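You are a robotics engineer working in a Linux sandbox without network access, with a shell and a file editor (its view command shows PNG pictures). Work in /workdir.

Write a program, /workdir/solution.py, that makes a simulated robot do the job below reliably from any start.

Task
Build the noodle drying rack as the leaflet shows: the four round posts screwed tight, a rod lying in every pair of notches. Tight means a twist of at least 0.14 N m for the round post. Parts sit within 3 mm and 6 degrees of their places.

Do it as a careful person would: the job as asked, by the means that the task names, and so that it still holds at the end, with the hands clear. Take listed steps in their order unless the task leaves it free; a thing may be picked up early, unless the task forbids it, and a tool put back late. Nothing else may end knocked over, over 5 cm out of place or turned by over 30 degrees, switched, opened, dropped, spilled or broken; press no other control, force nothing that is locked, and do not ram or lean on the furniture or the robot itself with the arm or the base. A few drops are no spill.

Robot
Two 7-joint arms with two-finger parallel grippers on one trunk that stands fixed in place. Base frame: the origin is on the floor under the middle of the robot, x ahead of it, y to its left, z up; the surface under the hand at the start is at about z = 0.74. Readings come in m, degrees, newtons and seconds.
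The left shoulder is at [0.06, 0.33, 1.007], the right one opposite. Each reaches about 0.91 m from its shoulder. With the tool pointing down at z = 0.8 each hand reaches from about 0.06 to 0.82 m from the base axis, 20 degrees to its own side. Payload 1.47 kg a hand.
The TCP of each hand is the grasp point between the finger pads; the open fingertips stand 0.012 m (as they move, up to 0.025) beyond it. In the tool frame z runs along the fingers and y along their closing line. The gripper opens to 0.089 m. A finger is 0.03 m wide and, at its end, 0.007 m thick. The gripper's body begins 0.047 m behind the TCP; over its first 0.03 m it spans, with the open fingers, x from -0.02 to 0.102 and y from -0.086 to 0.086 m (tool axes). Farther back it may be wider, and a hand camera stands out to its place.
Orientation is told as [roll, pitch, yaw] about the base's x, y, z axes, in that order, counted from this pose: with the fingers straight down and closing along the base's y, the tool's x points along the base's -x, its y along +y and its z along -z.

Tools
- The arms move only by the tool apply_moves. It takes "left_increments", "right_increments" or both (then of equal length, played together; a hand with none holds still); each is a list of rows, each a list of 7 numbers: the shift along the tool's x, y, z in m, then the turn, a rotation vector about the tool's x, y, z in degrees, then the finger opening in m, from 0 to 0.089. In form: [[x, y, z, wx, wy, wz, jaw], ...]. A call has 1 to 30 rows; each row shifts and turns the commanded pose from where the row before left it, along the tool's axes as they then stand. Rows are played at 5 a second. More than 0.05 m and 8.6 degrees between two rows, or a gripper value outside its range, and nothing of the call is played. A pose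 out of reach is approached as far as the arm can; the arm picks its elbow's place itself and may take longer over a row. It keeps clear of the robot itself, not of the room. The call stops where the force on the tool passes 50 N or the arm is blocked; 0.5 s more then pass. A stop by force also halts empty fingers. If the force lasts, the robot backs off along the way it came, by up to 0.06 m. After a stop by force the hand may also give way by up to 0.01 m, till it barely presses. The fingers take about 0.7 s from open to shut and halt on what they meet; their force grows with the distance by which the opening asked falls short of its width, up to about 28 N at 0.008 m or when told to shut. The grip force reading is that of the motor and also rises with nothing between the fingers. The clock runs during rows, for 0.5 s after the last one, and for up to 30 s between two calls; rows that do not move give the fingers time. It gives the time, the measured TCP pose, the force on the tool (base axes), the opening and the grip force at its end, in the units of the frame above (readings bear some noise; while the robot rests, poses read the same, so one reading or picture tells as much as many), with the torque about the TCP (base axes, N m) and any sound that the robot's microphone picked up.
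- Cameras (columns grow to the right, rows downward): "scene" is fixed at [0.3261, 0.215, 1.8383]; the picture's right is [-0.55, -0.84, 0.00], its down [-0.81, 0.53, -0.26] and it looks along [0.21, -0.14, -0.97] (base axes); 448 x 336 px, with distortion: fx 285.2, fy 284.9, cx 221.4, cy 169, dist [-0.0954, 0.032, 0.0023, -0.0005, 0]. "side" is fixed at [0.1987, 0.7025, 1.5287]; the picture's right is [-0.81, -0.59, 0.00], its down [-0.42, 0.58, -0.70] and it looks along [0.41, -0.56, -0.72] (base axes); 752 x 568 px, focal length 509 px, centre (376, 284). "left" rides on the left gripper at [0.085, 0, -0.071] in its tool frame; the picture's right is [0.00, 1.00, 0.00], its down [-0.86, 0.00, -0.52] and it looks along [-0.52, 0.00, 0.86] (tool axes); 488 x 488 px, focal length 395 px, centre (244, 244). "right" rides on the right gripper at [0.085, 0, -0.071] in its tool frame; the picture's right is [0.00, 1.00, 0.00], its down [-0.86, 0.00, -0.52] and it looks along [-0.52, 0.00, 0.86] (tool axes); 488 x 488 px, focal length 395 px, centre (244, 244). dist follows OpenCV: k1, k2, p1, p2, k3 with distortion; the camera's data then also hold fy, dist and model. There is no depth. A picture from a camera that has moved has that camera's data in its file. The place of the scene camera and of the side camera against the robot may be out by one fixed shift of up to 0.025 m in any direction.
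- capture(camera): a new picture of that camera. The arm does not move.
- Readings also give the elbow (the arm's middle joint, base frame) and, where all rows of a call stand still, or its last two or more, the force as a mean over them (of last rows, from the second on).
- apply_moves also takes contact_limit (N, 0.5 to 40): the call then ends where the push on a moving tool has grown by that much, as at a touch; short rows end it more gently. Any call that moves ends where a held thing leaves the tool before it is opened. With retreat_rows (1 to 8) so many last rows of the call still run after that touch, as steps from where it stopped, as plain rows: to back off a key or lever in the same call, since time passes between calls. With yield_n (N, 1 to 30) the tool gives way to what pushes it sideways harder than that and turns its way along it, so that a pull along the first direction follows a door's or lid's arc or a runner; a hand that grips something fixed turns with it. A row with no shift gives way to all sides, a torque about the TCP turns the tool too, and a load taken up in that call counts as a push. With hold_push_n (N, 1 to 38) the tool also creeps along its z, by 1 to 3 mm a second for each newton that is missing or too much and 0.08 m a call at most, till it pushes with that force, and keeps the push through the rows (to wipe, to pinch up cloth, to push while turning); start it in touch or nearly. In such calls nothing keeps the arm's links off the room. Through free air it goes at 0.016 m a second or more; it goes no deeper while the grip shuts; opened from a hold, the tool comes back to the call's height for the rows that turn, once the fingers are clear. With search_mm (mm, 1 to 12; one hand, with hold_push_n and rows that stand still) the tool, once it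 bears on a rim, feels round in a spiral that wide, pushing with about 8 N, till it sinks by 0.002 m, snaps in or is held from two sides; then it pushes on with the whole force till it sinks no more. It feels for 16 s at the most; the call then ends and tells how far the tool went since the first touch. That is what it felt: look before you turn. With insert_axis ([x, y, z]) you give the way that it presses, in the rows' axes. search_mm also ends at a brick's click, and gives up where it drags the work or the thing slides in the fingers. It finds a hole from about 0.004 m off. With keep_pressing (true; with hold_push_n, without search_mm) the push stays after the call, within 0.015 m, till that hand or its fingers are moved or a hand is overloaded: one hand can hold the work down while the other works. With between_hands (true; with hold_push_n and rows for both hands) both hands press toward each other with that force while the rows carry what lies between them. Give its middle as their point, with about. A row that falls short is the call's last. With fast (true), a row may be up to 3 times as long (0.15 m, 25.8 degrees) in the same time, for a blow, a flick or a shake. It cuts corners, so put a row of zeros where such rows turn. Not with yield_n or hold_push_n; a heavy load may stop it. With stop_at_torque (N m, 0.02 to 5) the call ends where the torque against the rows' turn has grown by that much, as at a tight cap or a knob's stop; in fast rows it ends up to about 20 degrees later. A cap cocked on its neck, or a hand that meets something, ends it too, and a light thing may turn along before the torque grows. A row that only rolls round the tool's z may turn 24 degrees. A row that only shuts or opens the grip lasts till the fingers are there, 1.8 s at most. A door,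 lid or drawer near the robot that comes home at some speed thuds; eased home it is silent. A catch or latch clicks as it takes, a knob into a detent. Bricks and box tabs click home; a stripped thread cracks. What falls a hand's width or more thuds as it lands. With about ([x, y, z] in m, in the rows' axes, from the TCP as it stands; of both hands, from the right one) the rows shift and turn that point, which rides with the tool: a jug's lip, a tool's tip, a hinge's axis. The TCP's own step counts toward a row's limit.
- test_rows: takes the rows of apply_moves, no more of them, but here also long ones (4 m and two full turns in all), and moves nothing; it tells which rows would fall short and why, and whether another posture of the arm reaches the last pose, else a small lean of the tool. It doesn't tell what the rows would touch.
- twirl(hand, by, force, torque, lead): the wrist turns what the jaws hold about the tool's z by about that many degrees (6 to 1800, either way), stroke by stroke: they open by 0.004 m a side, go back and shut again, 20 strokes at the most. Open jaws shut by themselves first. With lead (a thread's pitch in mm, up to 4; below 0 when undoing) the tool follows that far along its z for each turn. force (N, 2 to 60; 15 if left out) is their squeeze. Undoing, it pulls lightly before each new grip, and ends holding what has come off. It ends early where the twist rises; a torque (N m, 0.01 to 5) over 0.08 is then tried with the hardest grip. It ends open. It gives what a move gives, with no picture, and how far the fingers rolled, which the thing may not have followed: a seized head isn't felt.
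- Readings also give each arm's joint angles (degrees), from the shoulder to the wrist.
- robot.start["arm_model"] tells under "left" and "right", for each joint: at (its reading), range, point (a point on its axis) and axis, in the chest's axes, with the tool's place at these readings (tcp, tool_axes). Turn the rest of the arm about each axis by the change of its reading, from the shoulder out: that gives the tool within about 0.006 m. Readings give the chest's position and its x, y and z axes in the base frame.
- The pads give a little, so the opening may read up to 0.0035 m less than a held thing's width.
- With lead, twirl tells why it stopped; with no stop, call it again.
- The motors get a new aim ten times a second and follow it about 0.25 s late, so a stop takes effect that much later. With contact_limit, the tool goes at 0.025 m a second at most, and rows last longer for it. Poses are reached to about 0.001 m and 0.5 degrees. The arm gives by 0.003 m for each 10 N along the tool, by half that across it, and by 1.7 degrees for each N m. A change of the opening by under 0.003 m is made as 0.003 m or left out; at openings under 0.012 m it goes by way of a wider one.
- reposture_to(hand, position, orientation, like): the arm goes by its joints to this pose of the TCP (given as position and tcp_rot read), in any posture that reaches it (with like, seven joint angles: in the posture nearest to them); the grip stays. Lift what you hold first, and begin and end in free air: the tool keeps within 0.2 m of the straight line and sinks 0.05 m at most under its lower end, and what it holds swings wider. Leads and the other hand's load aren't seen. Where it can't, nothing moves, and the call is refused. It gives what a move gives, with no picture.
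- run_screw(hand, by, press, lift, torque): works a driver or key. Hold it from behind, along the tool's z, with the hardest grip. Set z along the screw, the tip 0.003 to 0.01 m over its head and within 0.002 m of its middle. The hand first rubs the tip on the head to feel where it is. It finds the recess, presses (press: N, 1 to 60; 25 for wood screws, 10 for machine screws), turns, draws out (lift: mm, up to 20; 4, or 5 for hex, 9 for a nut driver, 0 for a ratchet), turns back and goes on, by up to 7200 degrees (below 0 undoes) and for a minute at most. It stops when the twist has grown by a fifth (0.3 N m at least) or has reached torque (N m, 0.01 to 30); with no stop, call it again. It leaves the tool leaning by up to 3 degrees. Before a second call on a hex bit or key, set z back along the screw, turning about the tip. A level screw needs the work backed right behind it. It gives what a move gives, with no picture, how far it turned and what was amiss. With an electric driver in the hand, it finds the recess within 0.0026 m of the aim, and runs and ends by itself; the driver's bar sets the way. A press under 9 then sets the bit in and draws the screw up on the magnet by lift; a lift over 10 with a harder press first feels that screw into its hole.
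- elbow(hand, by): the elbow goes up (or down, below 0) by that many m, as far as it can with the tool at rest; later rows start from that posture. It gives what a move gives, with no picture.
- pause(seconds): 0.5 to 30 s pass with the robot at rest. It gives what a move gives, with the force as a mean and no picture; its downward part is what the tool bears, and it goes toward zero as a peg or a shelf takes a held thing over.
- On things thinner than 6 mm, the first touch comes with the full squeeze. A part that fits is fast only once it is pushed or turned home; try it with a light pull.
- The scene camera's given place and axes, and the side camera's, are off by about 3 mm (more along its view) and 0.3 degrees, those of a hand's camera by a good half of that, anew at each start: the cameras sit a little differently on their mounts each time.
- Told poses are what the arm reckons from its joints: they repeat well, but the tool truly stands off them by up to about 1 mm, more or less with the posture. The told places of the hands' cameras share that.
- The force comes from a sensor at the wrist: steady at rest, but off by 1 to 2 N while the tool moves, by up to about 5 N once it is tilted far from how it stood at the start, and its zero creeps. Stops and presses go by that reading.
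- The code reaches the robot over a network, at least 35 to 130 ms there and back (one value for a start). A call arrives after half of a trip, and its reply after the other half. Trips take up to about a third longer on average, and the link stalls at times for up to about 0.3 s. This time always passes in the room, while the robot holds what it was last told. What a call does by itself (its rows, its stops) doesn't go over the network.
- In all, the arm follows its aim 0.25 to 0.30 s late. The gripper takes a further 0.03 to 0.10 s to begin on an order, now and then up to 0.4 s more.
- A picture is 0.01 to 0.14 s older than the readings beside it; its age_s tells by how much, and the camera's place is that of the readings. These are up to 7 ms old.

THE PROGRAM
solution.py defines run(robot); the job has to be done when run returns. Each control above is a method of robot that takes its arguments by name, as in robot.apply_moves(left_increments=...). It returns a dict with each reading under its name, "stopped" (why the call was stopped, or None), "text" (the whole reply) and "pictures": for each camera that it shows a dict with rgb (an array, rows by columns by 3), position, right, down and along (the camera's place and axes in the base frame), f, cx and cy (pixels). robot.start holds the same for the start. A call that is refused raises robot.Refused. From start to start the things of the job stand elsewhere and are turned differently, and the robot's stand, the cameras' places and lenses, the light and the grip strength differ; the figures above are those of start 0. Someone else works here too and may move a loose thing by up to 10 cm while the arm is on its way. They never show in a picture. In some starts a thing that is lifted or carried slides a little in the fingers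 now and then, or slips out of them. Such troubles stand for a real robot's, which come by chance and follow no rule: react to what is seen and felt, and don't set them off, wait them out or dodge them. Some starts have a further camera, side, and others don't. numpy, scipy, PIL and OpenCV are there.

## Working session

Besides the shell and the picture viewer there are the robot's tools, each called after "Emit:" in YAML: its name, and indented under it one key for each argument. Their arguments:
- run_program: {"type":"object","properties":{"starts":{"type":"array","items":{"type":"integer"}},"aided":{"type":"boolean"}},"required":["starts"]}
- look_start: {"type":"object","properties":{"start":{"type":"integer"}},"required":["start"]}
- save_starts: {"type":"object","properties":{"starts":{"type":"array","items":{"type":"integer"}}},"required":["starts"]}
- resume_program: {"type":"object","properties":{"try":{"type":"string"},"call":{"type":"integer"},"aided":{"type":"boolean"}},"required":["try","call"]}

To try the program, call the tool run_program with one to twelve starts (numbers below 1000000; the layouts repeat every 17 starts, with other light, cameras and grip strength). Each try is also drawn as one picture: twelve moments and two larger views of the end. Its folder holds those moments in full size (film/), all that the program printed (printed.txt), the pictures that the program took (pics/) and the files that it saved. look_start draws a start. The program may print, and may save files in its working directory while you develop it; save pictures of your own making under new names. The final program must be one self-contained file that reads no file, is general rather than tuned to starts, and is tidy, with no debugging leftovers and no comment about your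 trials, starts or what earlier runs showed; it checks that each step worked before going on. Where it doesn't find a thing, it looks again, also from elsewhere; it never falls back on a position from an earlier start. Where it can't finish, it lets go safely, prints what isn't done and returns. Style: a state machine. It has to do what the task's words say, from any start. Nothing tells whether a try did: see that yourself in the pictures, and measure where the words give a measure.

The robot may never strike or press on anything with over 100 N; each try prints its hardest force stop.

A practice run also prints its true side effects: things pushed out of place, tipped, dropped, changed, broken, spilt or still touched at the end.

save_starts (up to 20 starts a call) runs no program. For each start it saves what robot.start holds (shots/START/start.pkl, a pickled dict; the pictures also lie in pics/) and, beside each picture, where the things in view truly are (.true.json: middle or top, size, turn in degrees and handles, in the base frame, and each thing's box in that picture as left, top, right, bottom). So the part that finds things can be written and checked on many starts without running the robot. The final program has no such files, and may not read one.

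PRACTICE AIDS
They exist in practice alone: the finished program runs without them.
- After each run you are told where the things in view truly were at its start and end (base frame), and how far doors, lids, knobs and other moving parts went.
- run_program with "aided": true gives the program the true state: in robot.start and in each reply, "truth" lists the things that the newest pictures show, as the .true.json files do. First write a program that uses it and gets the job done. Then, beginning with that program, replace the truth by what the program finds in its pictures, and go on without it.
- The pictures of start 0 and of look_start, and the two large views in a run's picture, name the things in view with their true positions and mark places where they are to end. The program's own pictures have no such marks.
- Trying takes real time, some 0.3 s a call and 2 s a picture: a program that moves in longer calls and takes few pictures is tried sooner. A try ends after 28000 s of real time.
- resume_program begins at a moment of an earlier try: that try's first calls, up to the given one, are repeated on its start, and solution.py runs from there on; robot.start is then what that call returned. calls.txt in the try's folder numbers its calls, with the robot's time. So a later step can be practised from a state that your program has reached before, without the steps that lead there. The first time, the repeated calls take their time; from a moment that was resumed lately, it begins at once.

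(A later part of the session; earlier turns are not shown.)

Emit:
run_program:
  starts: [117,114,115,116,118,125,127,129,130]

```text
start 117: the program ran to its end; ended at 1651 s after 816 calls; force stops 0; side effects: none; picture: runs/022_start117/film.png
truly, at the start (base frame, m): noodle rack base middle [0.635, -0.01, 0.753], turned -90.0 degrees; square post middle [0.743, -0.24, 0.817], turned -90.0 degrees; square post middle [0.743, -0.3, 0.817], turned -90.0 degrees; square post middle [0.743, -0.36, 0.817], turned -90.0 degrees; square post middle [0.743, -0.42, 0.817], turned -90.0 degrees; notched rail middle [0.52, -0.242, 0.76], turned -78.0 degrees; notched rail middle [0.548, -0.3, 0.76], turned -90.0 degrees; notched rail middle [0.548, -0.36, 0.76], turned -90.0 degrees; notched rail middle [0.505, -0.405, 0.76], turned -95.0 degrees; drying rod middle [0.605, 0.422, 0.762], turned 0.0 degrees; drying rod middle [0.605, 0.39, 0.762], turned 0.0 degrees; drying rod middle [0.605, 0.358, 0.762], turned 0.0 degrees; drying rod middle [0.605, 0.326, 0.762], turned 0.0 degrees; drying rod middle [0.605, 0.294, 0.762], turned 0.0 degrees; drying rod middle [0.605, 0.262, 0.762], turned 0.0 degrees; drying rod middle [0.605, 0.23, 0.762], turned 0.0 degrees
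truly, at the end (base frame, m): noodle rack base middle [0.542, -0.022, 0.753], turned -82.0 degrees; square post middle [0.643, -0.135, 0.82], turned -85.0 degrees; square post middle [0.441, 0.09, 0.82], turned -86.0 degrees; square post middle [0.61, 0.113, 0.82], turned -85.0 degrees; square post middle [0.474, -0.157, 0.82], turned -86.0 degrees; notched rail middle [0.527, 0.102, 0.873], turned -82.0 degrees; notched rail middle [0.559, -0.148, 0.873], turned -82.0 degrees; notched rail middle [0.559, -0.147, 0.984], turned -82.0 degrees; notched rail middle [0.526, 0.102, 0.984], turned -82.0 degrees; drying rod middle [0.492, -0.028, 0.994], turned -82.0 degrees; drying rod middle [0.526, -0.023, 0.994], turned -82.0 degrees; drying rod middle [0.559, -0.019, 0.994], turned -83.0 degrees; drying rod middle [0.593, -0.015, 0.994], turned -82.0 degrees; drying rod middle [0.492, -0.028, 0.883], turned -83.0 degrees; drying rod middle [0.525, -0.025, 0.883], turned -83.0 degrees; drying rod middle [0.593, -0.015, 0.883], turned -83.0 degrees
1651 the rack is built
sim 1651s real 1351s cpu 81s calls 816 surveys 1 halts 0 shifts 1 twists [0.21, 0.23, 0.22, 0.21]

start 114: the program ran to its end; ended at 1845 s after 948 calls; force stops 0; side effects: none; picture: runs/022_start114/film.png
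truly, at the start (base frame, m): noodle rack base middle [0.63, -0.016, 0.753], turned -96.0 degrees; square post middle [0.743, -0.24, 0.817], turned -90.0 degrees; square post middle [0.743, -0.3, 0.817], turned -90.0 degrees; square post middle [0.743, -0.36, 0.817], turned -90.0 degrees; square post middle [0.743, -0.42, 0.817], turned -90.0 degrees; notched rail middle [0.548, -0.24, 0.76], turned -90.0 degrees; notched rail middle [0.548, -0.3, 0.76], turned -90.0 degrees; notched rail middle [0.548, -0.36, 0.76], turned -90.0 degrees; notched rail middle [0.548, -0.42, 0.76], turned -90.0 degrees; drying rod middle [0.621, 0.425, 0.762], turned -1.0 degrees; drying rod middle [0.621, 0.393, 0.762], turned -1.0 degrees; drying rod middle [0.621, 0.361, 0.762], turned -1.0 degrees; drying rod middle [0.62, 0.329, 0.762], turned -1.0 degrees; drying rod middle [0.62, 0.297, 0.762], turned -1.0 degrees; drying rod middle [0.619, 0.265, 0.762], turned -1.0 degrees; drying rod middle [0.619, 0.233, 0.762], turned -1.0 degrees
truly, at the end (base frame, m): noodle rack base middle [0.523, -0.008, 0.753], turned -83.0 degrees; square post middle [0.592, 0.126, 0.82], turned -86.0 degrees; square post middle [0.623, -0.122, 0.82], turned -86.0 degrees; square post middle [0.423, 0.105, 0.82], turned -86.0 degrees; square post middle [0.454, -0.143, 0.82], turned 4.0 degrees; notched rail middle [0.509, 0.115, 0.873], turned -83.0 degrees; notched rail middle [0.54, -0.133, 0.873], turned -83.0 degrees; notched rail middle [0.538, -0.133, 0.984], turned -82.0 degrees; notched rail middle [0.508, 0.116, 0.984], turned -83.0 degrees; drying rod middle [0.472, -0.015, 0.994], turned -83.0 degrees; drying rod middle [0.506, -0.012, 0.994], turned -83.0 degrees; drying rod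 middle [0.54, -0.006, 0.994], turned -83.0 degrees; drying rod middle [0.574, -0.003, 0.994], turned -83.0 degrees; drying rod middle [0.474, -0.017, 0.883], turned -83.0 degrees; drying rod middle [0.507, -0.012, 0.883], turned -83.0 degrees; drying rod middle [0.541, -0.007, 0.883], turned -83.0 degrees
259 stopped while trying to bring it over its place and look at both: stopped in row 11 (right hand): the held thing left the tool; the commanded pose is now the measured one
260 a square post slipped out of the fingers
1428 stopped while trying to take the part: stopped in row 3 (right hand): the held thing left the tool; the commanded pose is now the measured one
1429 a rail slipped out of the fingers
1845 the rack is built
sim 1845s real 1474s cpu 114s calls 948 surveys 3 halts 2 shifts 1 twists [0.21, 0.21, 0.24, 0.25]

start 115: the program ran to its end; ended at 1802 s after 898 calls; force stops 0; side effects: none; picture: runs/022_start115/film.png
truly, at the start (base frame, m): noodle rack base middle [0.519, 0.071, 0.753], turned -91.0 degrees; square post middle [0.643, -0.14, 0.817], turned -90.0 degrees; square post middle [0.643, -0.2, 0.817], turned -90.0 degrees; square post middle [0.643, -0.26, 0.817], turned -90.0 degrees; square post middle [0.643, -0.32, 0.817], turned -90.0 degrees; notched rail middle [0.448, -0.14, 0.76], turned -90.0 degrees; notched rail middle [0.448, -0.2, 0.76], turned -90.0 degrees; notched rail middle [0.448, -0.26, 0.76], turned -90.0 degrees; notched rail middle [0.448, -0.32, 0.76], turned -90.0 degrees; drying rod middle [0.497, 0.527, 0.762], turned -1.0 degrees; drying rod middle [0.497, 0.495, 0.762], turned -1.0 degrees; drying rod middle [0.497, 0.463, 0.762], turned -1.0 degrees; drying rod middle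 [0.497, 0.431, 0.762], turned -1.0 degrees; drying rod middle [0.496, 0.399, 0.762], turned -1.0 degrees; drying rod middle [0.496, 0.367, 0.762], turned -1.0 degrees; drying rod middle [0.496, 0.335, 0.762], turned -1.0 degrees
truly, at the end (base frame, m): noodle rack base middle [0.519, 0.071, 0.753], turned -91.0 degrees; square post middle [0.605, 0.195, 0.82], turned -94.0 degrees; square post middle [0.602, -0.055, 0.82], turned -94.0 degrees; square post middle [0.436, 0.197, 0.82], turned -4.0 degrees; square post middle [0.432, -0.053, 0.82], turned -94.0 degrees; notched rail middle [0.521, 0.196, 0.873], turned -91.0 degrees; notched rail middle [0.518, -0.054, 0.873], turned -91.0 degrees; notched rail middle [0.521, 0.196, 0.984], turned -91.0 degrees; notched rail middle [0.518, -0.054, 0.984], turned -91.0 degrees; drying rod middle [0.503, 0.07, 0.994], turned -91.0 degrees; drying rod middle [0.536, 0.07, 0.994], turned -91.0 degrees; drying rod middle [0.571, 0.068, 0.994], turned -91.0 degrees; drying rod middle [0.497, 0.431, 0.762], turned -1.0 degrees; drying rod middle [0.468, 0.072, 0.883], turned -91.0 degrees; drying rod middle [0.503, 0.071, 0.883], turned -91.0 degrees; drying rod middle [0.536, 0.071, 0.883], turned -91.0 degrees
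1533 step 7, rod at [0.0, 0.051, 0.228] on the base: no way to get a part there
1583 step 7, rod at [0.0, 0.051, 0.228] on the base: no way to get a part there
1647 step 7, rod at [0.0, 0.051, 0.228] on the base: no way to get a part there
1737 step 7, rod at [0.0, 0.051, 0.228] on the base: no way to get a part there
1802 not done: step 7, rod at [0.0, 0.051, 0.228] on the base is missing
sim 1802s real 1440s cpu 121s calls 898 surveys 5 halts 0 shifts 0 twists [0.21, 0.23, 0.23, 0.27]

start 116: the program ran to its end; ended at 641 s after 351 calls; force stops 0; side effects: none; picture: runs/022_start116/film.png
truly, at the start (base frame, m): noodle rack base middle [0.699, 0.039, 0.753], turned -81.0 degrees; square post middle [0.793, -0.19, 0.817], turned -90.0 degrees; square post middle [0.793, -0.25, 0.817], turned -90.0 degrees; square post middle [0.793, -0.31, 0.817], turned -90.0 degrees; square post middle [0.793, -0.37, 0.817], turned -90.0 degrees; notched rail middle [0.598, -0.19, 0.76], turned -90.0 degrees; notched rail middle [0.598, -0.25, 0.76], turned -90.0 degrees; notched rail middle [0.598, -0.31, 0.76], turned -90.0 degrees; notched rail middle [0.558, -0.365, 0.76], turned 90.0 degrees; drying rod middle [0.637, 0.476, 0.762], turned 3.0 degrees; drying rod middle [0.638, 0.444, 0.762], turned 3.0 degrees; drying rod middle [0.64, 0.412, 0.762], turned 3.0 degrees; drying rod middle [0.641, 0.381, 0.762], turned 3.0 degrees; drying rod middle [0.643, 0.349, 0.762], turned 3.0 degrees; drying rod middle [0.644, 0.317, 0.762], turned 3.0 degrees; drying rod middle [0.646, 0.285, 0.762], turned 3.0 degrees
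truly, at the end (base frame, m): noodle rack base middle [0.556, 0.025, 0.753], turned -87.0 degrees; square post middle [0.635, 0.154, 0.82], turned -85.0 degrees; square post middle [0.477, -0.104, 0.82], turned -87.0 degrees; square post middle [0.648, -0.095, 0.82], turned -88.0 degrees; square post middle [0.7, -0.346, 0.759], turned -87.0 degrees; notched rail middle [0.598, -0.19, 0.76], turned -90.0 degrees; notched rail middle [0.598, -0.25, 0.76], turned -90.0 degrees; notched rail middle [0.598, -0.31, 0.76], turned -90.0 degrees; notched rail middle [0.558, -0.365, 0.76], turned 90.0 degrees; drying rod middle [0.637, 0.476, 0.762], turned 3.0 degrees; drying rod middle [0.638, 0.444, 0.762], turned 3.0 degrees; drying rod middle [0.64, 0.412, 0.762], turned 3.0 degrees; drying rod middle [0.641, 0.381, 0.762], turned 3.0 degrees; drying rod middle [0.643, 0.349, 0.762], turned 3.0 degrees; drying rod middle [0.644, 0.317, 0.762], turned 3.0 degrees; drying rod middle [0.646, 0.285, 0.762], turned 3.0 degrees
282 stopped while trying to bring it over its place and look at both: stopped in row 10 (right hand): the held thing left the tool; the commanded pose is now the measured one
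283 a square post slipped out of the fingers
394 stopped while trying to bring it over its place and look at both: stopped in row 11 (right hand): the held thing left the tool; the commanded pose is now the measured one
395 a square post slipped out of the fingers
441 step 2, square post at [0.125, 0.085, 0.0] on the base: no way to get a part there
514 step 2, square post at [0.125, 0.085, 0.0] on the base: no way to get a part there
570 step 2, square post at [0.125, 0.085, 0.0] on the base: no way to get a part there
641 not done: step 2, square post at [0.125, 0.085, 0.0] on the base is missing
not done: step 3, rail at [-0.125, 0.0, 0.095] on the base is missing
not done: step 3, rail at [0.125, 0.0, 0.095] on the base is missing
not done: step 4, rod at [0.0, -0.051, 0.117] on the base is missing
not done: step 4, rod at [0.0, -0.017, 0.117] on the base is missing
not done: step 4, rod at [0.0, 0.017, 0.117] on the base is missing
not done: step 4, rod at [0.0, 0.051, 0.117] on the base is missing
not done: step 5, round post at [-0.125, -0.085, 0.111] on the base is missing
not done: step 5, round post at [-0.125, 0.085, 0.111] on the base is missing
not done: step 5, round post at [0.125, -0.085, 0.111] on the base is missing
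not done: step 5, round post at [0.125, 0.085, 0.111] on the base is missing
not done: step 6, rail at [-0.125, 0.0, 0.206] on the base is missing
not done: step 6, rail at [0.125, 0.0, 0.206] on the base is missing
not done: step 7, rod at [0.0, -0.051, 0.228] on the base is missing
not done: step 7, rod at [0.0, -0.017, 0.228] on the base is missing
not done: step 7, rod at [0.0, 0.017, 0.228] on the base is missing
not done: step 7, rod at [0.0, 0.051, 0.228] on the base is missing
sim 641s real 503s cpu 107s calls 351 surveys 6 halts 2 shifts 2 twists []

start 118: the program ran to its end; ended at 1821 s after 957 calls; force stops 0; side effects: none; picture: runs/022_start118/film.png
truly, at the start (base frame, m): noodle rack base middle [0.671, -0.069, 0.753], turned -163.0 degrees; square post middle [0.793, -0.29, 0.817], turned -90.0 degrees; square post middle [0.793, -0.35, 0.817], turned -90.0 degrees; square post middle [0.793, -0.41, 0.817], turned -90.0 degrees; square post middle [0.793, -0.47, 0.817], turned -90.0 degrees; notched rail middle [0.598, -0.29, 0.76], turned -90.0 degrees; notched rail middle [0.555, -0.339, 0.76], turned 88.0 degrees; notched rail middle [0.598, -0.41, 0.76], turned -90.0 degrees; notched rail middle [0.589, -0.49, 0.76], turned 95.0 degrees; drying rod middle [0.646, 0.376, 0.762], turned 3.0 degrees; drying rod middle [0.648, 0.344, 0.762], turned 3.0 degrees; drying rod middle [0.649, 0.312, 0.762], turned 3.0 degrees; drying rod middle [0.651, 0.28, 0.762], turned 3.0 degrees; drying rod middle [0.652, 0.248, 0.762], turned 3.0 degrees; drying rod middle [0.654, 0.216, 0.762], turned 3.0 degrees; drying rod middle [0.656, 0.184, 0.762], turned 3.0 degrees
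truly, at the end (base frame, m): noodle rack base middle [0.613, -0.025, 0.753], turned 171.0 degrees; square post middle [0.749, 0.041, 0.82], turned -102.0 degrees; square post middle [0.724, -0.127, 0.82], turned -101.0 degrees; square post middle [0.502, 0.078, 0.82], turned -12.0 degrees; square post middle [0.477, -0.09, 0.82], turned -99.0 degrees; notched rail middle [0.736, -0.044, 0.873], turned -8.0 degrees; notched rail middle [0.489, -0.006, 0.873], turned 172.0 degrees; notched rail middle [0.598, -0.41, 0.76], turned -90.0 degrees; notched rail middle [0.589, -0.49, 0.76], turned 95.0 degrees; drying rod middle [0.646, 0.376, 0.762], turned 3.0 degrees; drying rod middle [0.648, 0.344, 0.762], turned 3.0 degrees; drying rod middle [0.649, 0.312, 0.762], turned 3.0 degrees; drying rod middle [0.651, 0.28, 0.762], turned 3.0 degrees; drying rod middle [0.616, -0.008, 0.883], turned -9.0 degrees; drying rod middle [0.609, -0.041, 0.883], turned -9.0 degrees; drying rod middle [0.605, -0.075, 0.883], turned -9.0 degrees
1246 stopped while trying to bring it over its place and look at both: stopped in row 14 (right hand): the held thing left the tool; the commanded pose is now the measured one
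1247 a round post slipped out of the fingers
1292 not found: {'round post': 1}
1371 not found: {'round post': 1}
1540 step 5, round post at [-0.125, -0.085, 0.111] on the base: no way to get a part there
1589 not found: {'round post': 1}
1664 step 5, round post at [-0.125, -0.085, 0.111] on the base: no way to get a part there
1740 step 5, round post at [-0.125, -0.085, 0.111] on the base: no way to get a part there
1821 not done: step 5, round post at [-0.125, -0.085, 0.111] on the base is missing
not done: step 6, rail at [-0.125, 0.0, 0.206] on the base is missing
not done: step 6, rail at [0.125, 0.0, 0.206] on the base is missing
not done: step 7, rod at [0.0, -0.051, 0.228] on the base is missing
not done: step 7, rod at [0.0, -0.017, 0.228] on the base is missing
not done: step 7, rod at [0.0, 0.017, 0.228] on the base is missing
not done: step 7, rod at [0.0, 0.051, 0.228] on the base is missing
sim 1821s real 1549s cpu 297s calls 957 surveys 8 halts 1 shifts 2 twists [0.21, 0.19, 0.23]

start 125: the program ran to its end; ended at 2113 s after 1065 calls; force stops 0; side effects: none; picture: runs/022_start125/film.png
truly, at the start (base frame, m): noodle rack base middle [0.594, 0.092, 0.753], turned -85.0 degrees; square post middle [0.693, -0.14, 0.817], turned -90.0 degrees; square post middle [0.693, -0.2, 0.817], turned -90.0 degrees; square post middle [0.693, -0.26, 0.817], turned -90.0 degrees; square post middle [0.693, -0.32, 0.817], turned -90.0 degrees; notched rail middle [0.49, -0.116, 0.76], turned -78.0 degrees; notched rail middle [0.498, -0.2, 0.76], turned -90.0 degrees; notched rail middle [0.486, -0.242, 0.76], turned 91.0 degrees; notched rail middle [0.498, -0.32, 0.76], turned -90.0 degrees; drying rod middle [0.576, 0.523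, 0.762], turned 1.0 degrees; drying rod middle [0.576, 0.491, 0.762], turned 1.0 degrees; drying rod middle [0.577, 0.459, 0.762], turned 1.0 degrees; drying rod middle [0.577, 0.427, 0.762], turned 1.0 degrees; drying rod middle [0.578, 0.395, 0.762], turned 1.0 degrees; drying rod middle [0.578, 0.363, 0.762], turned 1.0 degrees; drying rod middle [0.579, 0.331, 0.762], turned 1.0 degrees
truly, at the end (base frame, m): noodle rack base middle [0.481, 0.081, 0.753], turned -85.0 degrees; square post middle [0.577, -0.035, 0.82], turned -88.0 degrees; square post middle [0.553, 0.214, 0.82], turned -88.0 degrees; square post middle [0.384, 0.198, 0.82], turned 3.0 degrees; square post middle [0.408, -0.051, 0.82], turned -88.0 degrees; notched rail middle [0.47, 0.205, 0.873], turned -85.0 degrees; notched rail middle [0.468, 0.206, 0.984], turned -84.0 degrees; notched rail middle [0.494, -0.043, 0.984], turned 95.0 degrees; notched rail middle [0.493, -0.043, 0.873], turned -85.0 degrees; drying rod middle [0.498, 0.082, 0.994], turned -84.0 degrees; drying rod middle [0.532, 0.088, 0.994], turned -84.0 degrees; drying rod middle [0.431, 0.077, 0.994], turned -84.0 degrees; drying rod middle [0.465, 0.081, 0.994], turned -84.0 degrees; drying rod middle [0.431, 0.077, 0.883], turned -85.0 degrees; drying rod middle [0.465, 0.08, 0.883], turned -85.0 degrees; drying rod middle [0.498, 0.083, 0.883], turned -85.0 degrees
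98 not found: {'rod': 1}
180 not found: {'rod': 1}
1552 stopped while trying to take the part: the fingers met something on the way down
1646 stopped while trying to take the part: the fingers met something on the way down
1716 stopped while trying to take the part: the fingers met something on the way down
2113 the rack is built
sim 2113s real 1636s cpu 228s calls 1065 surveys 6 halts 3 shifts 1 twists [0.21, 0.23, 0.19, 0.17, 0.22]

start 127: the program ran to its end; ended at 1761 s after 858 calls; force stops 0; side effects: none; picture: runs/022_start127/film.png
truly, at the start (base frame, m): noodle rack base middle [0.66, 0.092, 0.753], turned -80.0 degrees; square post middle [0.743, -0.14, 0.817], turned -90.0 degrees; square post middle [0.743, -0.2, 0.817], turned -90.0 degrees; square post middle [0.743, -0.26, 0.817], turned -90.0 degrees; square post middle [0.743, -0.32, 0.817], turned -90.0 degrees; notched rail middle [0.548, -0.14, 0.76], turned -90.0 degrees; notched rail middle [0.548, -0.2, 0.76], turned -90.0 degrees; notched rail middle [0.548, -0.26, 0.76], turned -90.0 degrees; notched rail middle [0.548, -0.32, 0.76], turned -90.0 degrees; drying rod middle [0.592, 0.525, 0.762], turned 1.0 degrees; drying rod middle [0.592, 0.493, 0.762], turned 1.0 degrees; drying rod middle [0.593, 0.461, 0.762], turned 1.0 degrees; drying rod middle [0.593, 0.429, 0.762], turned 1.0 degrees; drying rod middle [0.593, 0.397, 0.762], turned 1.0 degrees; drying rod middle [0.594, 0.365, 0.762], turned 1.0 degrees; drying rod middle [0.594, 0.333, 0.762], turned 1.0 degrees
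truly, at the end (base frame, m): noodle rack base middle [0.555, 0.081, 0.753], turned -80.0 degrees; square post middle [0.661, -0.026, 0.82], turned -82.0 degrees; square post middle [0.616, 0.22, 0.82], turned -83.0 degrees; square post middle [0.449, 0.189, 0.82], turned -83.0 degrees; square post middle [0.494, -0.057, 0.82], turned -83.0 degrees; notched rail middle [0.534, 0.203, 0.873], turned -80.0 degrees; notched rail middle [0.578, -0.042, 0.873], turned -79.0 degrees; notched rail middle [0.533, 0.204, 0.984], turned -80.0 degrees; notched rail middle [0.578, -0.042, 0.984], turned -80.0 degrees; drying rod middle [0.505, 0.072, 0.994], turned -79.0 degrees; drying rod middle [0.538, 0.079, 0.994], turned -79.0 degrees; drying rod middle [0.572, 0.085, 0.994], turned -80.0 degrees; drying rod middle [0.606, 0.09, 0.994], turned -79.0 degrees; drying rod middle [0.505, 0.072, 0.883], turned -80.0 degrees; drying rod middle [0.539, 0.077, 0.883], turned -79.0 degrees; drying rod middle [0.572, 0.085, 0.883], turned -79.0 degrees
1760 the rack is built
sim 1760s real 1444s cpu 77s calls 858 surveys 1 halts 0 shifts 1 twists [0.2, 0.02, 0.27, 0.18, 0.21]

start 129: the program ran to its end; ended at 1798 s after 832 calls; force stops 0; side effects: none; picture: runs/022_start129/film.png
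truly, at the start (base frame, m): noodle rack base middle [0.693, 0.041, 0.753], turned -92.0 degrees; square post middle [0.793, -0.19, 0.817], turned -90.0 degrees; square post middle [0.793, -0.25, 0.817], turned -90.0 degrees; square post middle [0.793, -0.31, 0.817], turned -90.0 degrees; square post middle [0.793, -0.37, 0.817], turned -90.0 degrees; notched rail middle [0.598, -0.19, 0.76], turned -90.0 degrees; notched rail middle [0.598, -0.25, 0.76], turned -90.0 degrees; notched rail middle [0.598, -0.31, 0.76], turned -90.0 degrees; notched rail middle [0.584, -0.373, 0.76], turned 95.0 degrees; drying rod middle [0.655, 0.472, 0.762], turned 0.0 degrees; drying rod middle [0.655, 0.44, 0.762], turned 0.0 degrees; drying rod middle [0.655, 0.408, 0.762], turned 0.0 degrees; drying rod middle [0.655, 0.376, 0.762], turned 0.0 degrees; drying rod middle [0.655, 0.344, 0.762], turned 0.0 degrees; drying rod middle [0.655, 0.312, 0.762], turned 0.0 degrees; drying rod middle [0.655, 0.28, 0.762], turned 0.0 degrees
truly, at the end (base frame, m): noodle rack base middle [0.606, 0.036, 0.753], turned -83.0 degrees; square post middle [0.706, -0.078, 0.82], turned -86.0 degrees; square post middle [0.676, 0.17, 0.82], turned -86.0 degrees; square post middle [0.507, 0.15, 0.82], turned -86.0 degrees; square post middle [0.537, -0.099, 0.82], turned -86.0 degrees; notched rail middle [0.621, -0.088, 0.873], turned -83.0 degrees; notched rail middle [0.591, 0.16, 0.873], turned -83.0 degrees; notched rail middle [0.592, 0.16, 0.984], turned -83.0 degrees; notched rail middle [0.623, -0.089, 0.984], turned 97.0 degrees; drying rod middle [0.558, 0.029, 0.994], turned -83.0 degrees; drying rod middle [0.591, 0.034, 0.994], turned -83.0 degrees; drying rod middle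 [0.624, 0.038, 0.994], turned -83.0 degrees; drying rod middle [0.658, 0.042, 0.994], turned -83.0 degrees; drying rod middle [0.555, 0.03, 0.883], turned -83.0 degrees; drying rod middle [0.589, 0.035, 0.883], turned -83.0 degrees; drying rod middle [0.623, 0.039, 0.883], turned -83.0 degrees
252 step 2, square post at [0.125, -0.085, 0.0] on the base: it does not go in
380 stopped while trying to bring it over its place and look at both: stopped in row 14 (right hand): the held thing left the tool; the commanded pose is now the measured one
381 a rail slipped out of the fingers
1798 the rack is built
sim 1798s real 1404s cpu 91s calls 832 surveys 2 halts 1 shifts 1 twists [0.24, 0.2, 0.23, 0.26]

start 130: the program ran to its end; ended at 2125 s after 1114 calls; force stops 0; side effects: none; picture: runs/022_start130/film.png
truly, at the start (base frame, m): noodle rack base middle [0.632, 0.043, 0.753], turned -74.0 degrees; square post middle [0.793, -0.19, 0.817], turned -90.0 degrees; square post middle [0.793, -0.25, 0.817], turned -90.0 degrees; square post middle [0.793, -0.31, 0.817], turned -90.0 degrees; square post middle [0.793, -0.37, 0.817], turned -90.0 degrees; notched rail middle [0.598, -0.19, 0.76], turned -90.0 degrees; notched rail middle [0.598, -0.25, 0.76], turned -90.0 degrees; notched rail middle [0.598, -0.31, 0.76], turned -90.0 degrees; notched rail middle [0.598, -0.37, 0.76], turned -90.0 degrees; drying rod middle [0.655, 0.472, 0.762], turned 0.0 degrees; drying rod middle [0.655, 0.44, 0.762], turned 0.0 degrees; drying rod middle [0.655, 0.408, 0.762], turned 0.0 degrees; drying rod middle [0.655, 0.376, 0.762], turned 0.0 degrees; drying rod middle [0.655, 0.344, 0.762], turned 0.0 degrees; drying rod middle [0.655,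 0.312, 0.762], turned 0.0 degrees; drying rod middle [0.655, 0.28, 0.762], turned 0.0 degrees
truly, at the end (base frame, m): noodle rack base middle [0.559, 0.026, 0.753], turned -87.0 degrees; square post middle [0.636, 0.156, 0.82], turned -89.0 degrees; square post middle [0.467, 0.146, 0.82], turned 1.0 degrees; square post middle [0.651, -0.093, 0.82], turned -89.0 degrees; square post middle [0.482, -0.104, 0.821], turned -89.0 degrees; notched rail middle [0.552, 0.15, 0.873], turned -86.0 degrees; notched rail middle [0.567, -0.099, 0.873], turned -86.0 degrees; notched rail middle [0.551, 0.151, 0.984], turned -86.0 degrees; notched rail middle [0.567, -0.098, 0.984], turned -87.0 degrees; drying rod middle [0.655, 0.472, 0.762], turned 0.0 degrees; drying rod middle [0.655, 0.44, 0.762], turned 0.0 degrees; drying rod middle [0.655, 0.408, 0.762], turned 0.0 degrees; drying rod middle [0.655, 0.376, 0.762], turned 0.0 degrees; drying rod middle [0.508, 0.023, 0.883], turned -87.0 degrees; drying rod middle [0.543, 0.024, 0.883], turned -86.0 degrees; drying rod middle [0.577, 0.026, 0.883], turned -86.0 degrees
1570 step 4, rod at [0.0, -0.051, 0.117] on the base: not seated
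1688 step 6, rail at [-0.125, 0.0, 0.206] on the base: not seated
1785 step 6, rail at [-0.125, 0.0, 0.206] on the base: it does not go in
1812 step 4, rod at [0.0, -0.051, 0.117] on the base: not seated
1836 stopped while trying to take the part: the fingers did not close on the part
1887 step 4, rod at [0.0, -0.051, 0.117] on the base: no way to get a part there
1960 step 4, rod at [0.0, -0.051, 0.117] on the base: no way to get a part there
2037 step 4, rod at [0.0, -0.051, 0.117] on the base: no way to get a part there
2125 not done: step 4, rod at [0.0, -0.051, 0.117] on the base is missing
not done: step 5, round post at [-0.125, 0.085, 0.111] on the base is out of its place
not done: step 7, rod at [0.0, -0.051, 0.228] on the base is missing
not done: step 7, rod at [0.0, -0.017, 0.228] on the base is missing
not done: step 7, rod at [0.0, 0.017, 0.228] on the base is missing
not done: step 7, rod at [0.0, 0.051, 0.228] on the base is missing
sim 2125s real 1812s cpu 234s calls 1114 surveys 5 halts 1 shifts 1 twists [0.18, 0.21, 0.17, 0.16, 0.17, 0.16]
```

View /workdir/runs/022_start116/film.png

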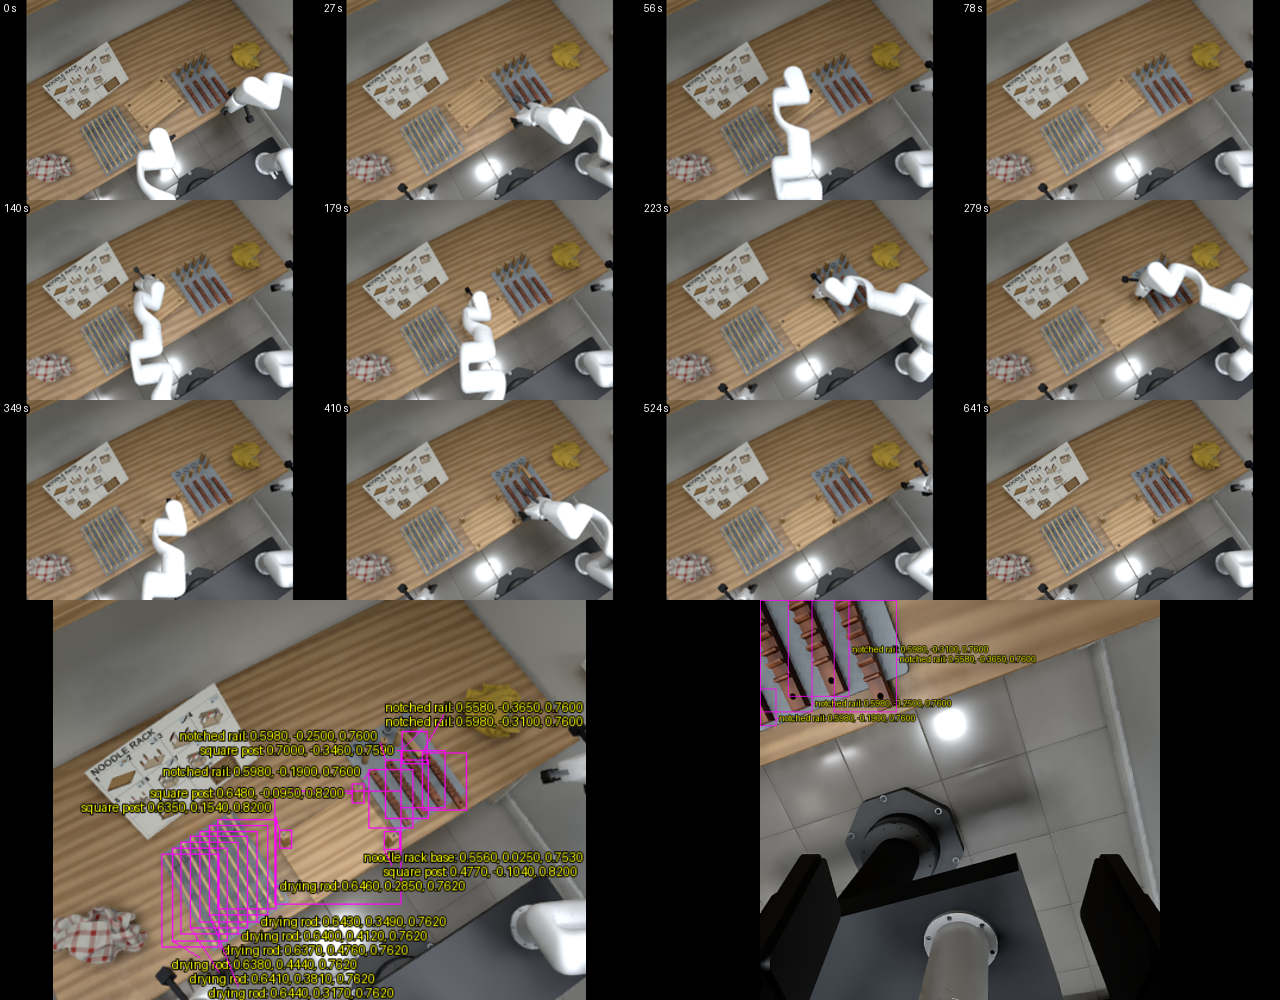

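```bash
cd /workdir; cat dev/lg dev/replay.py; grep -n "PRINT\|found\|APPROACH\|plan " runs/022_start116/log.txt | cut -c1-220 | tail -50
```

```text
#!/bin/bash
# lg folder from_call to_call [width]
awk -v a=$2 -v b=$3 '$1+0>=a && $1+0<=b' runs/$1/log.txt | grep -v "    capture" | sed -e 's/ on the base//' -e 's/stopped in row \([0-9]*\) (.* hand): the force on.*/TOUCH \1/' -e 's/stopped in row \([0-9]*\) (.* hand): the torque.*/TORQUE \1/' -e "s/{'contact_limit': \([0-9.]*\)}/cl\1/" -e "s/{'stop_at_torque': \([0-9.]*\)}/st/" -e "s/, 'insert_axis[^}]*}/}/" -e 's/, / /g' -e 's/   */ /g' | cut -c1-${4:-170}
"""Replays a recorded try offline: replay.load(folder, code) -> module, robot"""
import pickle, cv2, numpy as np, types, sys, os
class Refused(Exception): pass
def unpack(r):
    if isinstance(r, str): return r
    out = dict(r)
    out['pictures'] = {c: {**{k: v for k, v in p.items() if k != 'png'}, 'rgb': cv2.imdecode(p['png'], 1)} for c, p in r['pictures'].items()}
    return out
class Fake:
    Refused = Refused
    def __init__(s, folder, upto=None):
        first, s.calls = pickle.load(open(folder + '/calls.pkl', 'rb'))
        s.start = unpack(first); s.i = 0; s.upto = upto or len(s.calls)
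    def __getattr__(s, name):
        def call(**kw):
            if s.i >= s.upto: raise KeyboardInterrupt
            n, k, r = s.calls[s.i]
            if n != name:
                print('DIVERGED at', s.i, n, name); raise KeyboardInterrupt
            s.i += 1
            if isinstance(r, str): raise Refused(r)
            return unpack(r)
        return call
def module(path):
    m = types.ModuleType('sol'); sys.modules['sol'] = m
    exec(compile(open(path).read(), path, 'exec'), m.__dict__)
    return m
def load(folder, code=None, upto=None):
    return module(code or folder + '/solution.py'), Fake(folder, upto)
66:  51    96.9       found rail [ 0.5986 -0.2506  0.7598] axis [1.     0.0006 0.0003] x [-0.0004  0.0126  0.9999] 0.78
67:  51    96.9       found rail [ 0.5986 -0.1905  0.76  ] axis [ 1.      0.0006 -0.0002] x [0.0002 0.009  1.    ] 0.75
68:  51    96.9       found rail [ 0.5986 -0.3106  0.7599] axis [1.     0.0012 0.    ] x [-0.     -0.0067  1.    ] 0.76
69:  51    96.9       found rail [ 0.5586 -0.3656  0.7598] axis [ 1.     -0.0043  0.0009] x [-0.0009  0.0079  1.    ] 0.75
71:  51    96.9       found rod [0.64   0.4113 0.7622] axis [ 0.9989  0.0478 -0.0003] x [0.0003 0.     1.    ] 0.57
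72:  51    96.9       found rod [0.6431 0.3472 0.7623] axis [0.9988 0.0484 0.0009] x [-0.0009 -0.      1.    ] 0.56
73:  51    96.9       found rod [0.6386 0.4434 0.762 ] axis [ 0.9988  0.0483 -0.0023] x [0.0023 0.0001 1.    ] 0.55
74:  51    96.9       found rod [0.6478 0.2517 0.763 ] axis [0.9989 0.0465 0.0041] x [-0.0041 -0.0002  1.    ] 0.55
75:  51    96.9       found rod [0.6466 0.2833 0.7632] axis [0.9988 0.0484 0.    ] x [-0. -0.  1.] 0.54
76:  51    96.9       found rod [0.6417 0.3791 0.7618] axis [ 0.9989  0.0477 -0.0024] x [0.0024 0.0001 1.    ] 0.53
77:  51    96.9       found rod [0.6359 0.4763 0.7616] axis [0.9992 0.0373 0.0148] x [-0.0148 -0.0007  0.9999] 0.51
78:  51    96.9       found rod [0.6448 0.3149 0.7622] axis [0.9988 0.0491 0.0009] x [-0.0009 -0.      1.    ] 0.50
80:  51    96.9       found round post [ 0.7404 -0.2503  0.8119] axis [-0.003   0.0031  1.    ] x [1.    0.    0.003] 0.82
81:  51    96.9       found round post [ 0.7406 -0.1903  0.812 ] axis [-0.0023  0.0023  1.    ] x [1.     0.     0.0023] 0.79
82:  51    96.9       found round post [ 0.7405 -0.3704  0.8117] axis [-0.0027 -0.0004  1.    ] x [ 1.     -0.      0.0027] 0.80
83:  51    96.9       found round post [ 0.7405 -0.3103  0.8114] axis [-0.0057  0.0037  1.    ] x [1.     0.     0.0057] 0.79
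85:  51    96.9       found square post [ 0.7934 -0.31    0.8214] axis [ 0.0043 -0.0015  1.    ] x [ 0.9999 -0.0125 -0.0043] 0.73
86:  51    96.9       found square post [ 0.7936 -0.3701  0.8208] axis [-0.0028  0.002   1.    ] x [ 1.     -0.0021  0.0028] 0.71
87:  51    96.9       found square post [ 0.7935 -0.2504  0.822 ] axis [-0.0025  0.0097  0.9999] x [ 0.0155  0.9998 -0.0097] 0.71
88:  51    96.9       found square post [ 0.7936 -0.1903  0.8216] axis [-0.0015  0.0011  1.    ] x [0.9965 0.0832 0.0014] 0.65
147:  91   200.6 APPROACH right step 2, square post at [-0.125, -0.085, 0.0] on the base
148:  91   200.6     plan right [ 0.7934 -0.31    0.8214] cost 5.5 lean [14.9998 -0.1082] [15.2305  0.7349] grip [-0.0208  0.      0.0902] CARRY
177: 108   231.8 APPROACH right step 2, square post at [0.125, -0.085, 0.0] on the base
178: 108   231.8     plan right [ 0.7936 -0.1903  0.8216] cost 6.9 lean [21.929   1.7669] [21.8935  1.0564] grip [-0.0295  0.      0.0873] CARRY
206: 124   261.7 APPROACH right step 2, square post at [0.125, 0.085, 0.0] on the base
207: 124   261.7     plan right [ 0.7935 -0.2504  0.822 ] cost 5.5 lean [14.99   -0.7749] [-0.7156 14.8319] grip [-0.0202  0.      0.0904] CARRY
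220: 132   281.7 PRINT stopped while trying to bring it over its place and look at both: stopped in row 10 (right hand): the held thing left the tool; the commanded pose is now the measured one
223: 133   282.7 PRINT a square post slipped out of the fingers
310: 171   333.7       found square post [0.5153 0.0414 0.8185] axis [0.0044 0.0005 1.    ] x [ 0.3725  0.928  -0.0021] 0.52
314: 172   333.7 APPROACH left step 2, square post at [-0.125, 0.085, 0.0] on the base
315: 172   333.7     plan left [0.5153 0.0414 0.8185] cost 0.2 lean [-0.0444 -0.1106] [ 0.0108 -0.2223] grip [-0.0003  0.      0.093 ] CARRY
351: 190   379.7 APPROACH right step 2, square post at [0.125, 0.085, 0.0] on the base
352: 190   379.7     plan right [ 0.7936 -0.3704  0.8215] cost 5.8 lean [15.0003 -0.066 ] [-0.724 14.904] grip [-0.0203 -0.      0.0903] CARRY
364: 197   393.8 PRINT stopped while trying to bring it over its place and look at both: stopped in row 11 (right hand): the held thing left the tool; the commanded pose is now the measured one
367: 198   394.9 PRINT a square post slipped out of the fingers
454: 236   441.1       found square post [ 0.6967 -0.347   0.7597] axis [-0.9987 -0.0505 -0.0002] x [-0.0002 -0.0019  1.    ] 0.76
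458: 236   441.1 PRINT step 2, square post at [0.125, 0.085, 0.0] on the base: no way to get a part there
546: 274   514.0 PRINT step 2, square post at [0.125, 0.085, 0.0] on the base: no way to get a part there
633: 311   570.0 PRINT step 2, square post at [0.125, 0.085, 0.0] on the base: no way to get a part there
724: 351   640.7 PRINT not done: step 2, square post at [0.125, 0.085, 0.0] on the base is missing
```

View /workdir/runs/022_start118/film.png

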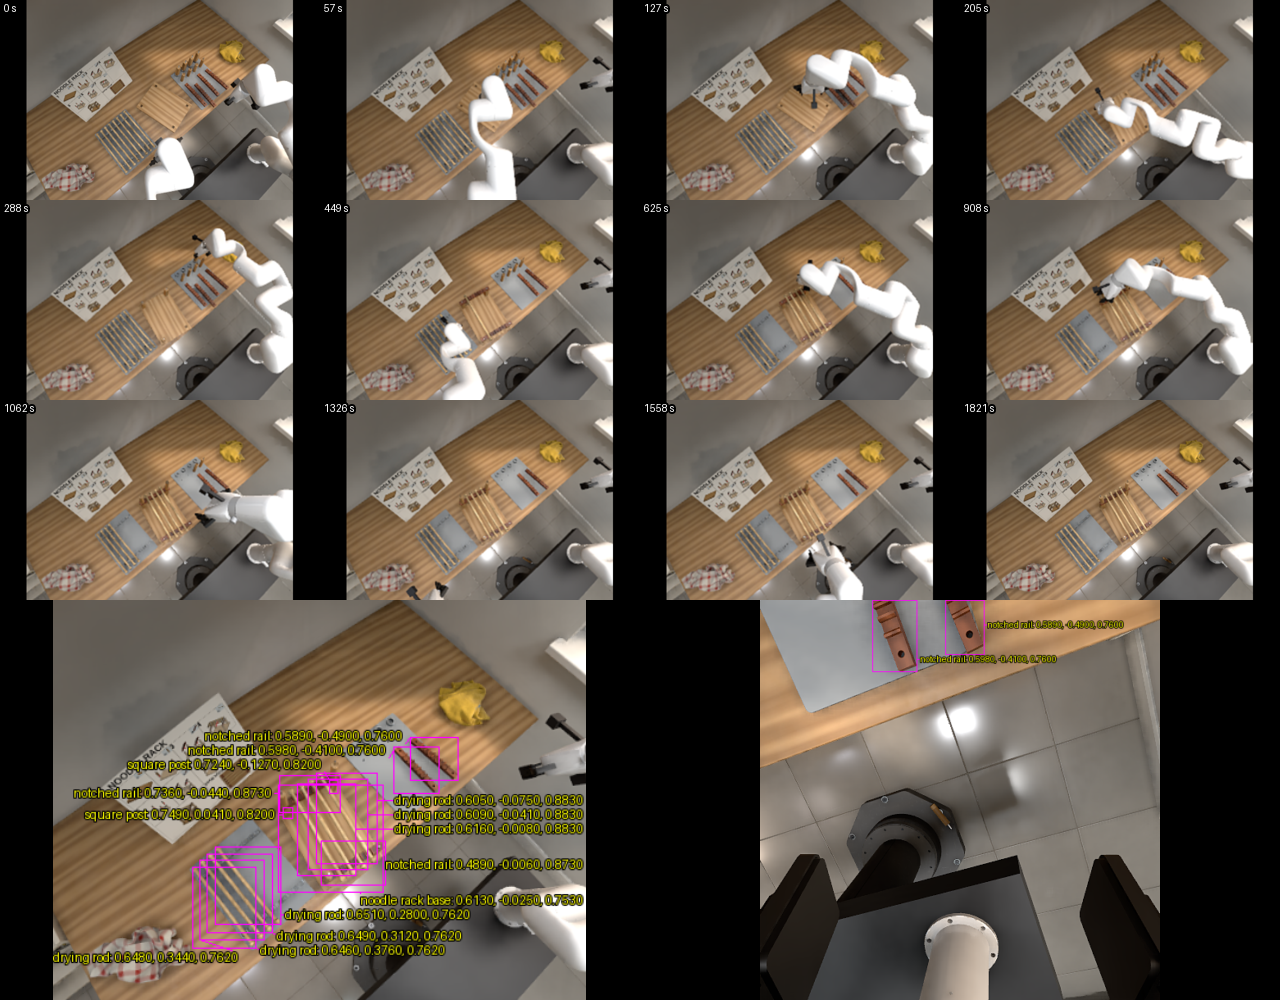

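```bash
cd /workdir; grep -n "PRINT\|found\|APPROACH\|plan " runs/022_start118/log.txt | cut -c1-220 | tail -32; echo; grep -n "PRINT\|APPROACH\|plan \|test_rows\|twist" runs/022_start115/log.txt | cut -c1-220 | tail -22
```

```text
576: 313   584.1 APPROACH right step 5, round post at [0.125, -0.085, 0.111] on the base
577: 313   584.1     plan right [ 0.7403 -0.2897  0.8119] cost 5.2 lean [14.9795 -0.8079] [14.2553  4.4947] grip [-0.0204 -0.      0.0903] CARRY
677: 394   761.2 APPROACH right step 5, round post at [0.125, 0.085, 0.111] on the base
678: 394   761.2     plan right [ 0.7402 -0.3497  0.8116] cost 9.1 lean [29.9699  1.3463] [27.32   12.0165] grip [-0.0393  0.      0.0825] CARRY
821: 504   975.1 APPROACH left step 4, rod at [0.0, 0.051, 0.117] on the base
822: 504   975.1     plan left [0.6243 0.025  0.8843] cost 0.4 lean [-0.  0.] [-0.  0.] grip [0.    0.    0.014] ADJUST
849: 522  1001.3 APPROACH right step 4, rod at [0.0, -0.051, 0.117] on the base
850: 522  1001.3     plan right [ 0.6103 -0.0754  0.8839] cost 0.6 lean [-0.  0.] [-0.  0.] grip [0.    0.    0.014] ADJUST
876: 539  1024.5 APPROACH right step 4, rod at [0.0, 0.017, 0.117] on the base
877: 539  1024.5     plan right [ 0.6194 -0.0084  0.8832] cost 0.4 lean [-0.  0.] [-0.  0.] grip [0.    0.    0.014] ADJUST
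901: 554  1042.1 APPROACH right step 4, rod at [0.0, -0.017, 0.117] on the base
902: 554  1042.1     plan right [ 0.6131 -0.042   0.8842] cost 0.3 lean [-0.  0.] [-0.  0.] grip [0.    0.    0.014] ADJUST
949: 577  1066.9 APPROACH right step 5, round post at [-0.125, 0.085, 0.111] on the base
950: 577  1066.9     plan right [ 0.7403 -0.4097  0.8117] cost 4.0 lean [ 7.96   -0.8059] [5.5577 5.5007] grip [-0.0107  0.      0.0923] CARRY
1035: 643  1227.1 APPROACH right step 5, round post at [-0.125, -0.085, 0.111] on the base
1036: 643  1227.1     plan right [ 0.7405 -0.4697  0.8116] cost 4.1 lean [ 7.8963 -1.3093] [7.1892 3.3488] grip [-0.0109 -0.      0.0922] CARRY
1049: 651  1246.1 PRINT stopped while trying to bring it over its place and look at both: stopped in row 14 (right hand): the held thing left the tool; the commanded pose is now the measured one
1052: 652  1247.1 PRINT a round post slipped out of the fingers
1132: 690  1292.3 PRINT not found: {'round post': 1}
1203: 727  1370.6 PRINT not found: {'round post': 1}
1275: 762  1445.2       found round post [0.9467 0.0744 0.7789] axis [ 0.1683 -0.9685 -0.1836] x [ 0.0065 -0.1852  0.9827] 0.44
1281: 765  1482.5 APPROACH right step 4, rod at [0.0, -0.051, 0.117] on the base
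1282: 765  1482.5     plan right [ 0.6026 -0.0738  0.8829] cost 0.6 lean [-0.  0.] [-0.  0.] grip [0.    0.    0.014] ADJUST
1310: 784  1510.6 APPROACH left step 4, rod at [0.0, 0.051, 0.117] on the base
1311: 784  1510.6     plan left [0.6226 0.0258 0.8831] cost 0.4 lean [-0.  0.] [-0.  0.] grip [0.    0.    0.014] ADJUST
1364: 807  1539.9 PRINT step 5, round post at [-0.125, -0.085, 0.111] on the base: no way to get a part there
1438: 844  1588.8 PRINT not found: {'round post': 1}
1512: 881  1663.8       found round post [ 0.7013 -0.0773  0.7634] axis [-0.9695  0.1876 -0.158 ] x [-0.1545  0.033   0.9874] 0.33
1516: 881  1663.8 PRINT step 5, round post at [-0.125, -0.085, 0.111] on the base: no way to get a part there
1588: 918  1739.5 PRINT step 5, round post at [-0.125, -0.085, 0.111] on the base: no way to get a part there
1667: 955  1792.1       found round post [0.6253 0.0744 0.757 ] axis [ 0.989  -0.1475  0.0054] x [-0.0053  0.0008  1.    ] 0.00
1674: 957  1820.9 PRINT not done: step 5, round post at [-0.125, -0.085, 0.111] on the base is missing

896: 560  1225.0     plan right [0.5371 0.0694 0.8827] cost 0.6 lean [-0. -0.] [-0. -0.] grip [0.    0.    0.014] ADJUST
920: 575  1245.3 APPROACH right step 4, rod at [0.0, 0.017, 0.117] on the base
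921: 575  1245.3     plan right [0.5026 0.0696 0.8826] cost 0.5 lean [-0.  0.] [-0.  0.] grip [0.    0.    0.014] ADJUST
946: 591  1266.7 APPROACH right step 4, rod at [0.0, 0.051, 0.117] on the base
947: 591  1266.7     plan right [0.4688 0.0684 0.8825] cost 0.5 lean [ 0. -0.] [ 0. -0.] grip [0.    0.    0.014] ADJUST
1000: 616  1301.9 APPROACH left step 6, rail at [0.125, 0.0, 0.206] on the base
1001: 616  1301.9     plan left [ 0.4483 -0.2595  0.7595] cost 5.2 lean [ 0.0007 -0.581 ] [-0.0941  0.0012] grip [0.034  0.     0.0266] CARRY
1043: 634  1350.9 APPROACH right step 6, rail at [-0.125, 0.0, 0.206] on the base
1044: 634  1350.9     plan right [ 0.4485 -0.3194  0.7594] cost 3.8 lean [-0.     0.159] [-0.2043  0.0026] grip [0.     0.     0.0265] CARRY
1111: 660  1399.6 APPROACH left step 7, rod at [0.0, -0.051, 0.228] on the base
1112: 660  1399.6     plan left [0.4971 0.4623 0.762 ] cost 4.2 lean [0. 0.] [0.0012 0.6587] grip [0.    0.    0.014] CARRY
1146: 683  1443.5 APPROACH left step 7, rod at [0.0, -0.017, 0.228] on the base
1147: 683  1443.5     plan left [0.4975 0.4945 0.7615] cost 4.0 lean [-0. -0.] [0.0038 0.8761] grip [0.    0.    0.014] CARRY
1181: 706  1488.5 APPROACH left step 7, rod at [0.0, 0.017, 0.228] on the base
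1182: 706  1488.5     plan left [0.4979 0.5264 0.7632] cost 4.0 lean [-0. -0.] [0.0038 1.1116] grip [0.    0.    0.014] CARRY
1216: 728  1533.3 PRINT step 7, rod at [0.0, 0.051, 0.228] on the base: no way to get a part there
1278: 764  1583.0 PRINT step 7, rod at [0.0, 0.051, 0.228] on the base: no way to get a part there
1335: 801  1647.2 PRINT step 7, rod at [0.0, 0.051, 0.228] on the base: no way to get a part there
1396: 843  1714.8 APPROACH left step 7, rod at [0.0, -0.051, 0.228] on the base
1397: 843  1714.8     plan left [0.5672 0.0721 0.9979] cost 1.3 lean [ 0. -0.] [ 0. -0.] grip [0.    0.    0.014] ADJUST
1423: 859  1737.4 PRINT step 7, rod at [0.0, 0.051, 0.228] on the base: no way to get a part there
1483: 898  1801.7 PRINT not done: step 7, rod at [0.0, 0.051, 0.228] on the base is missing
```

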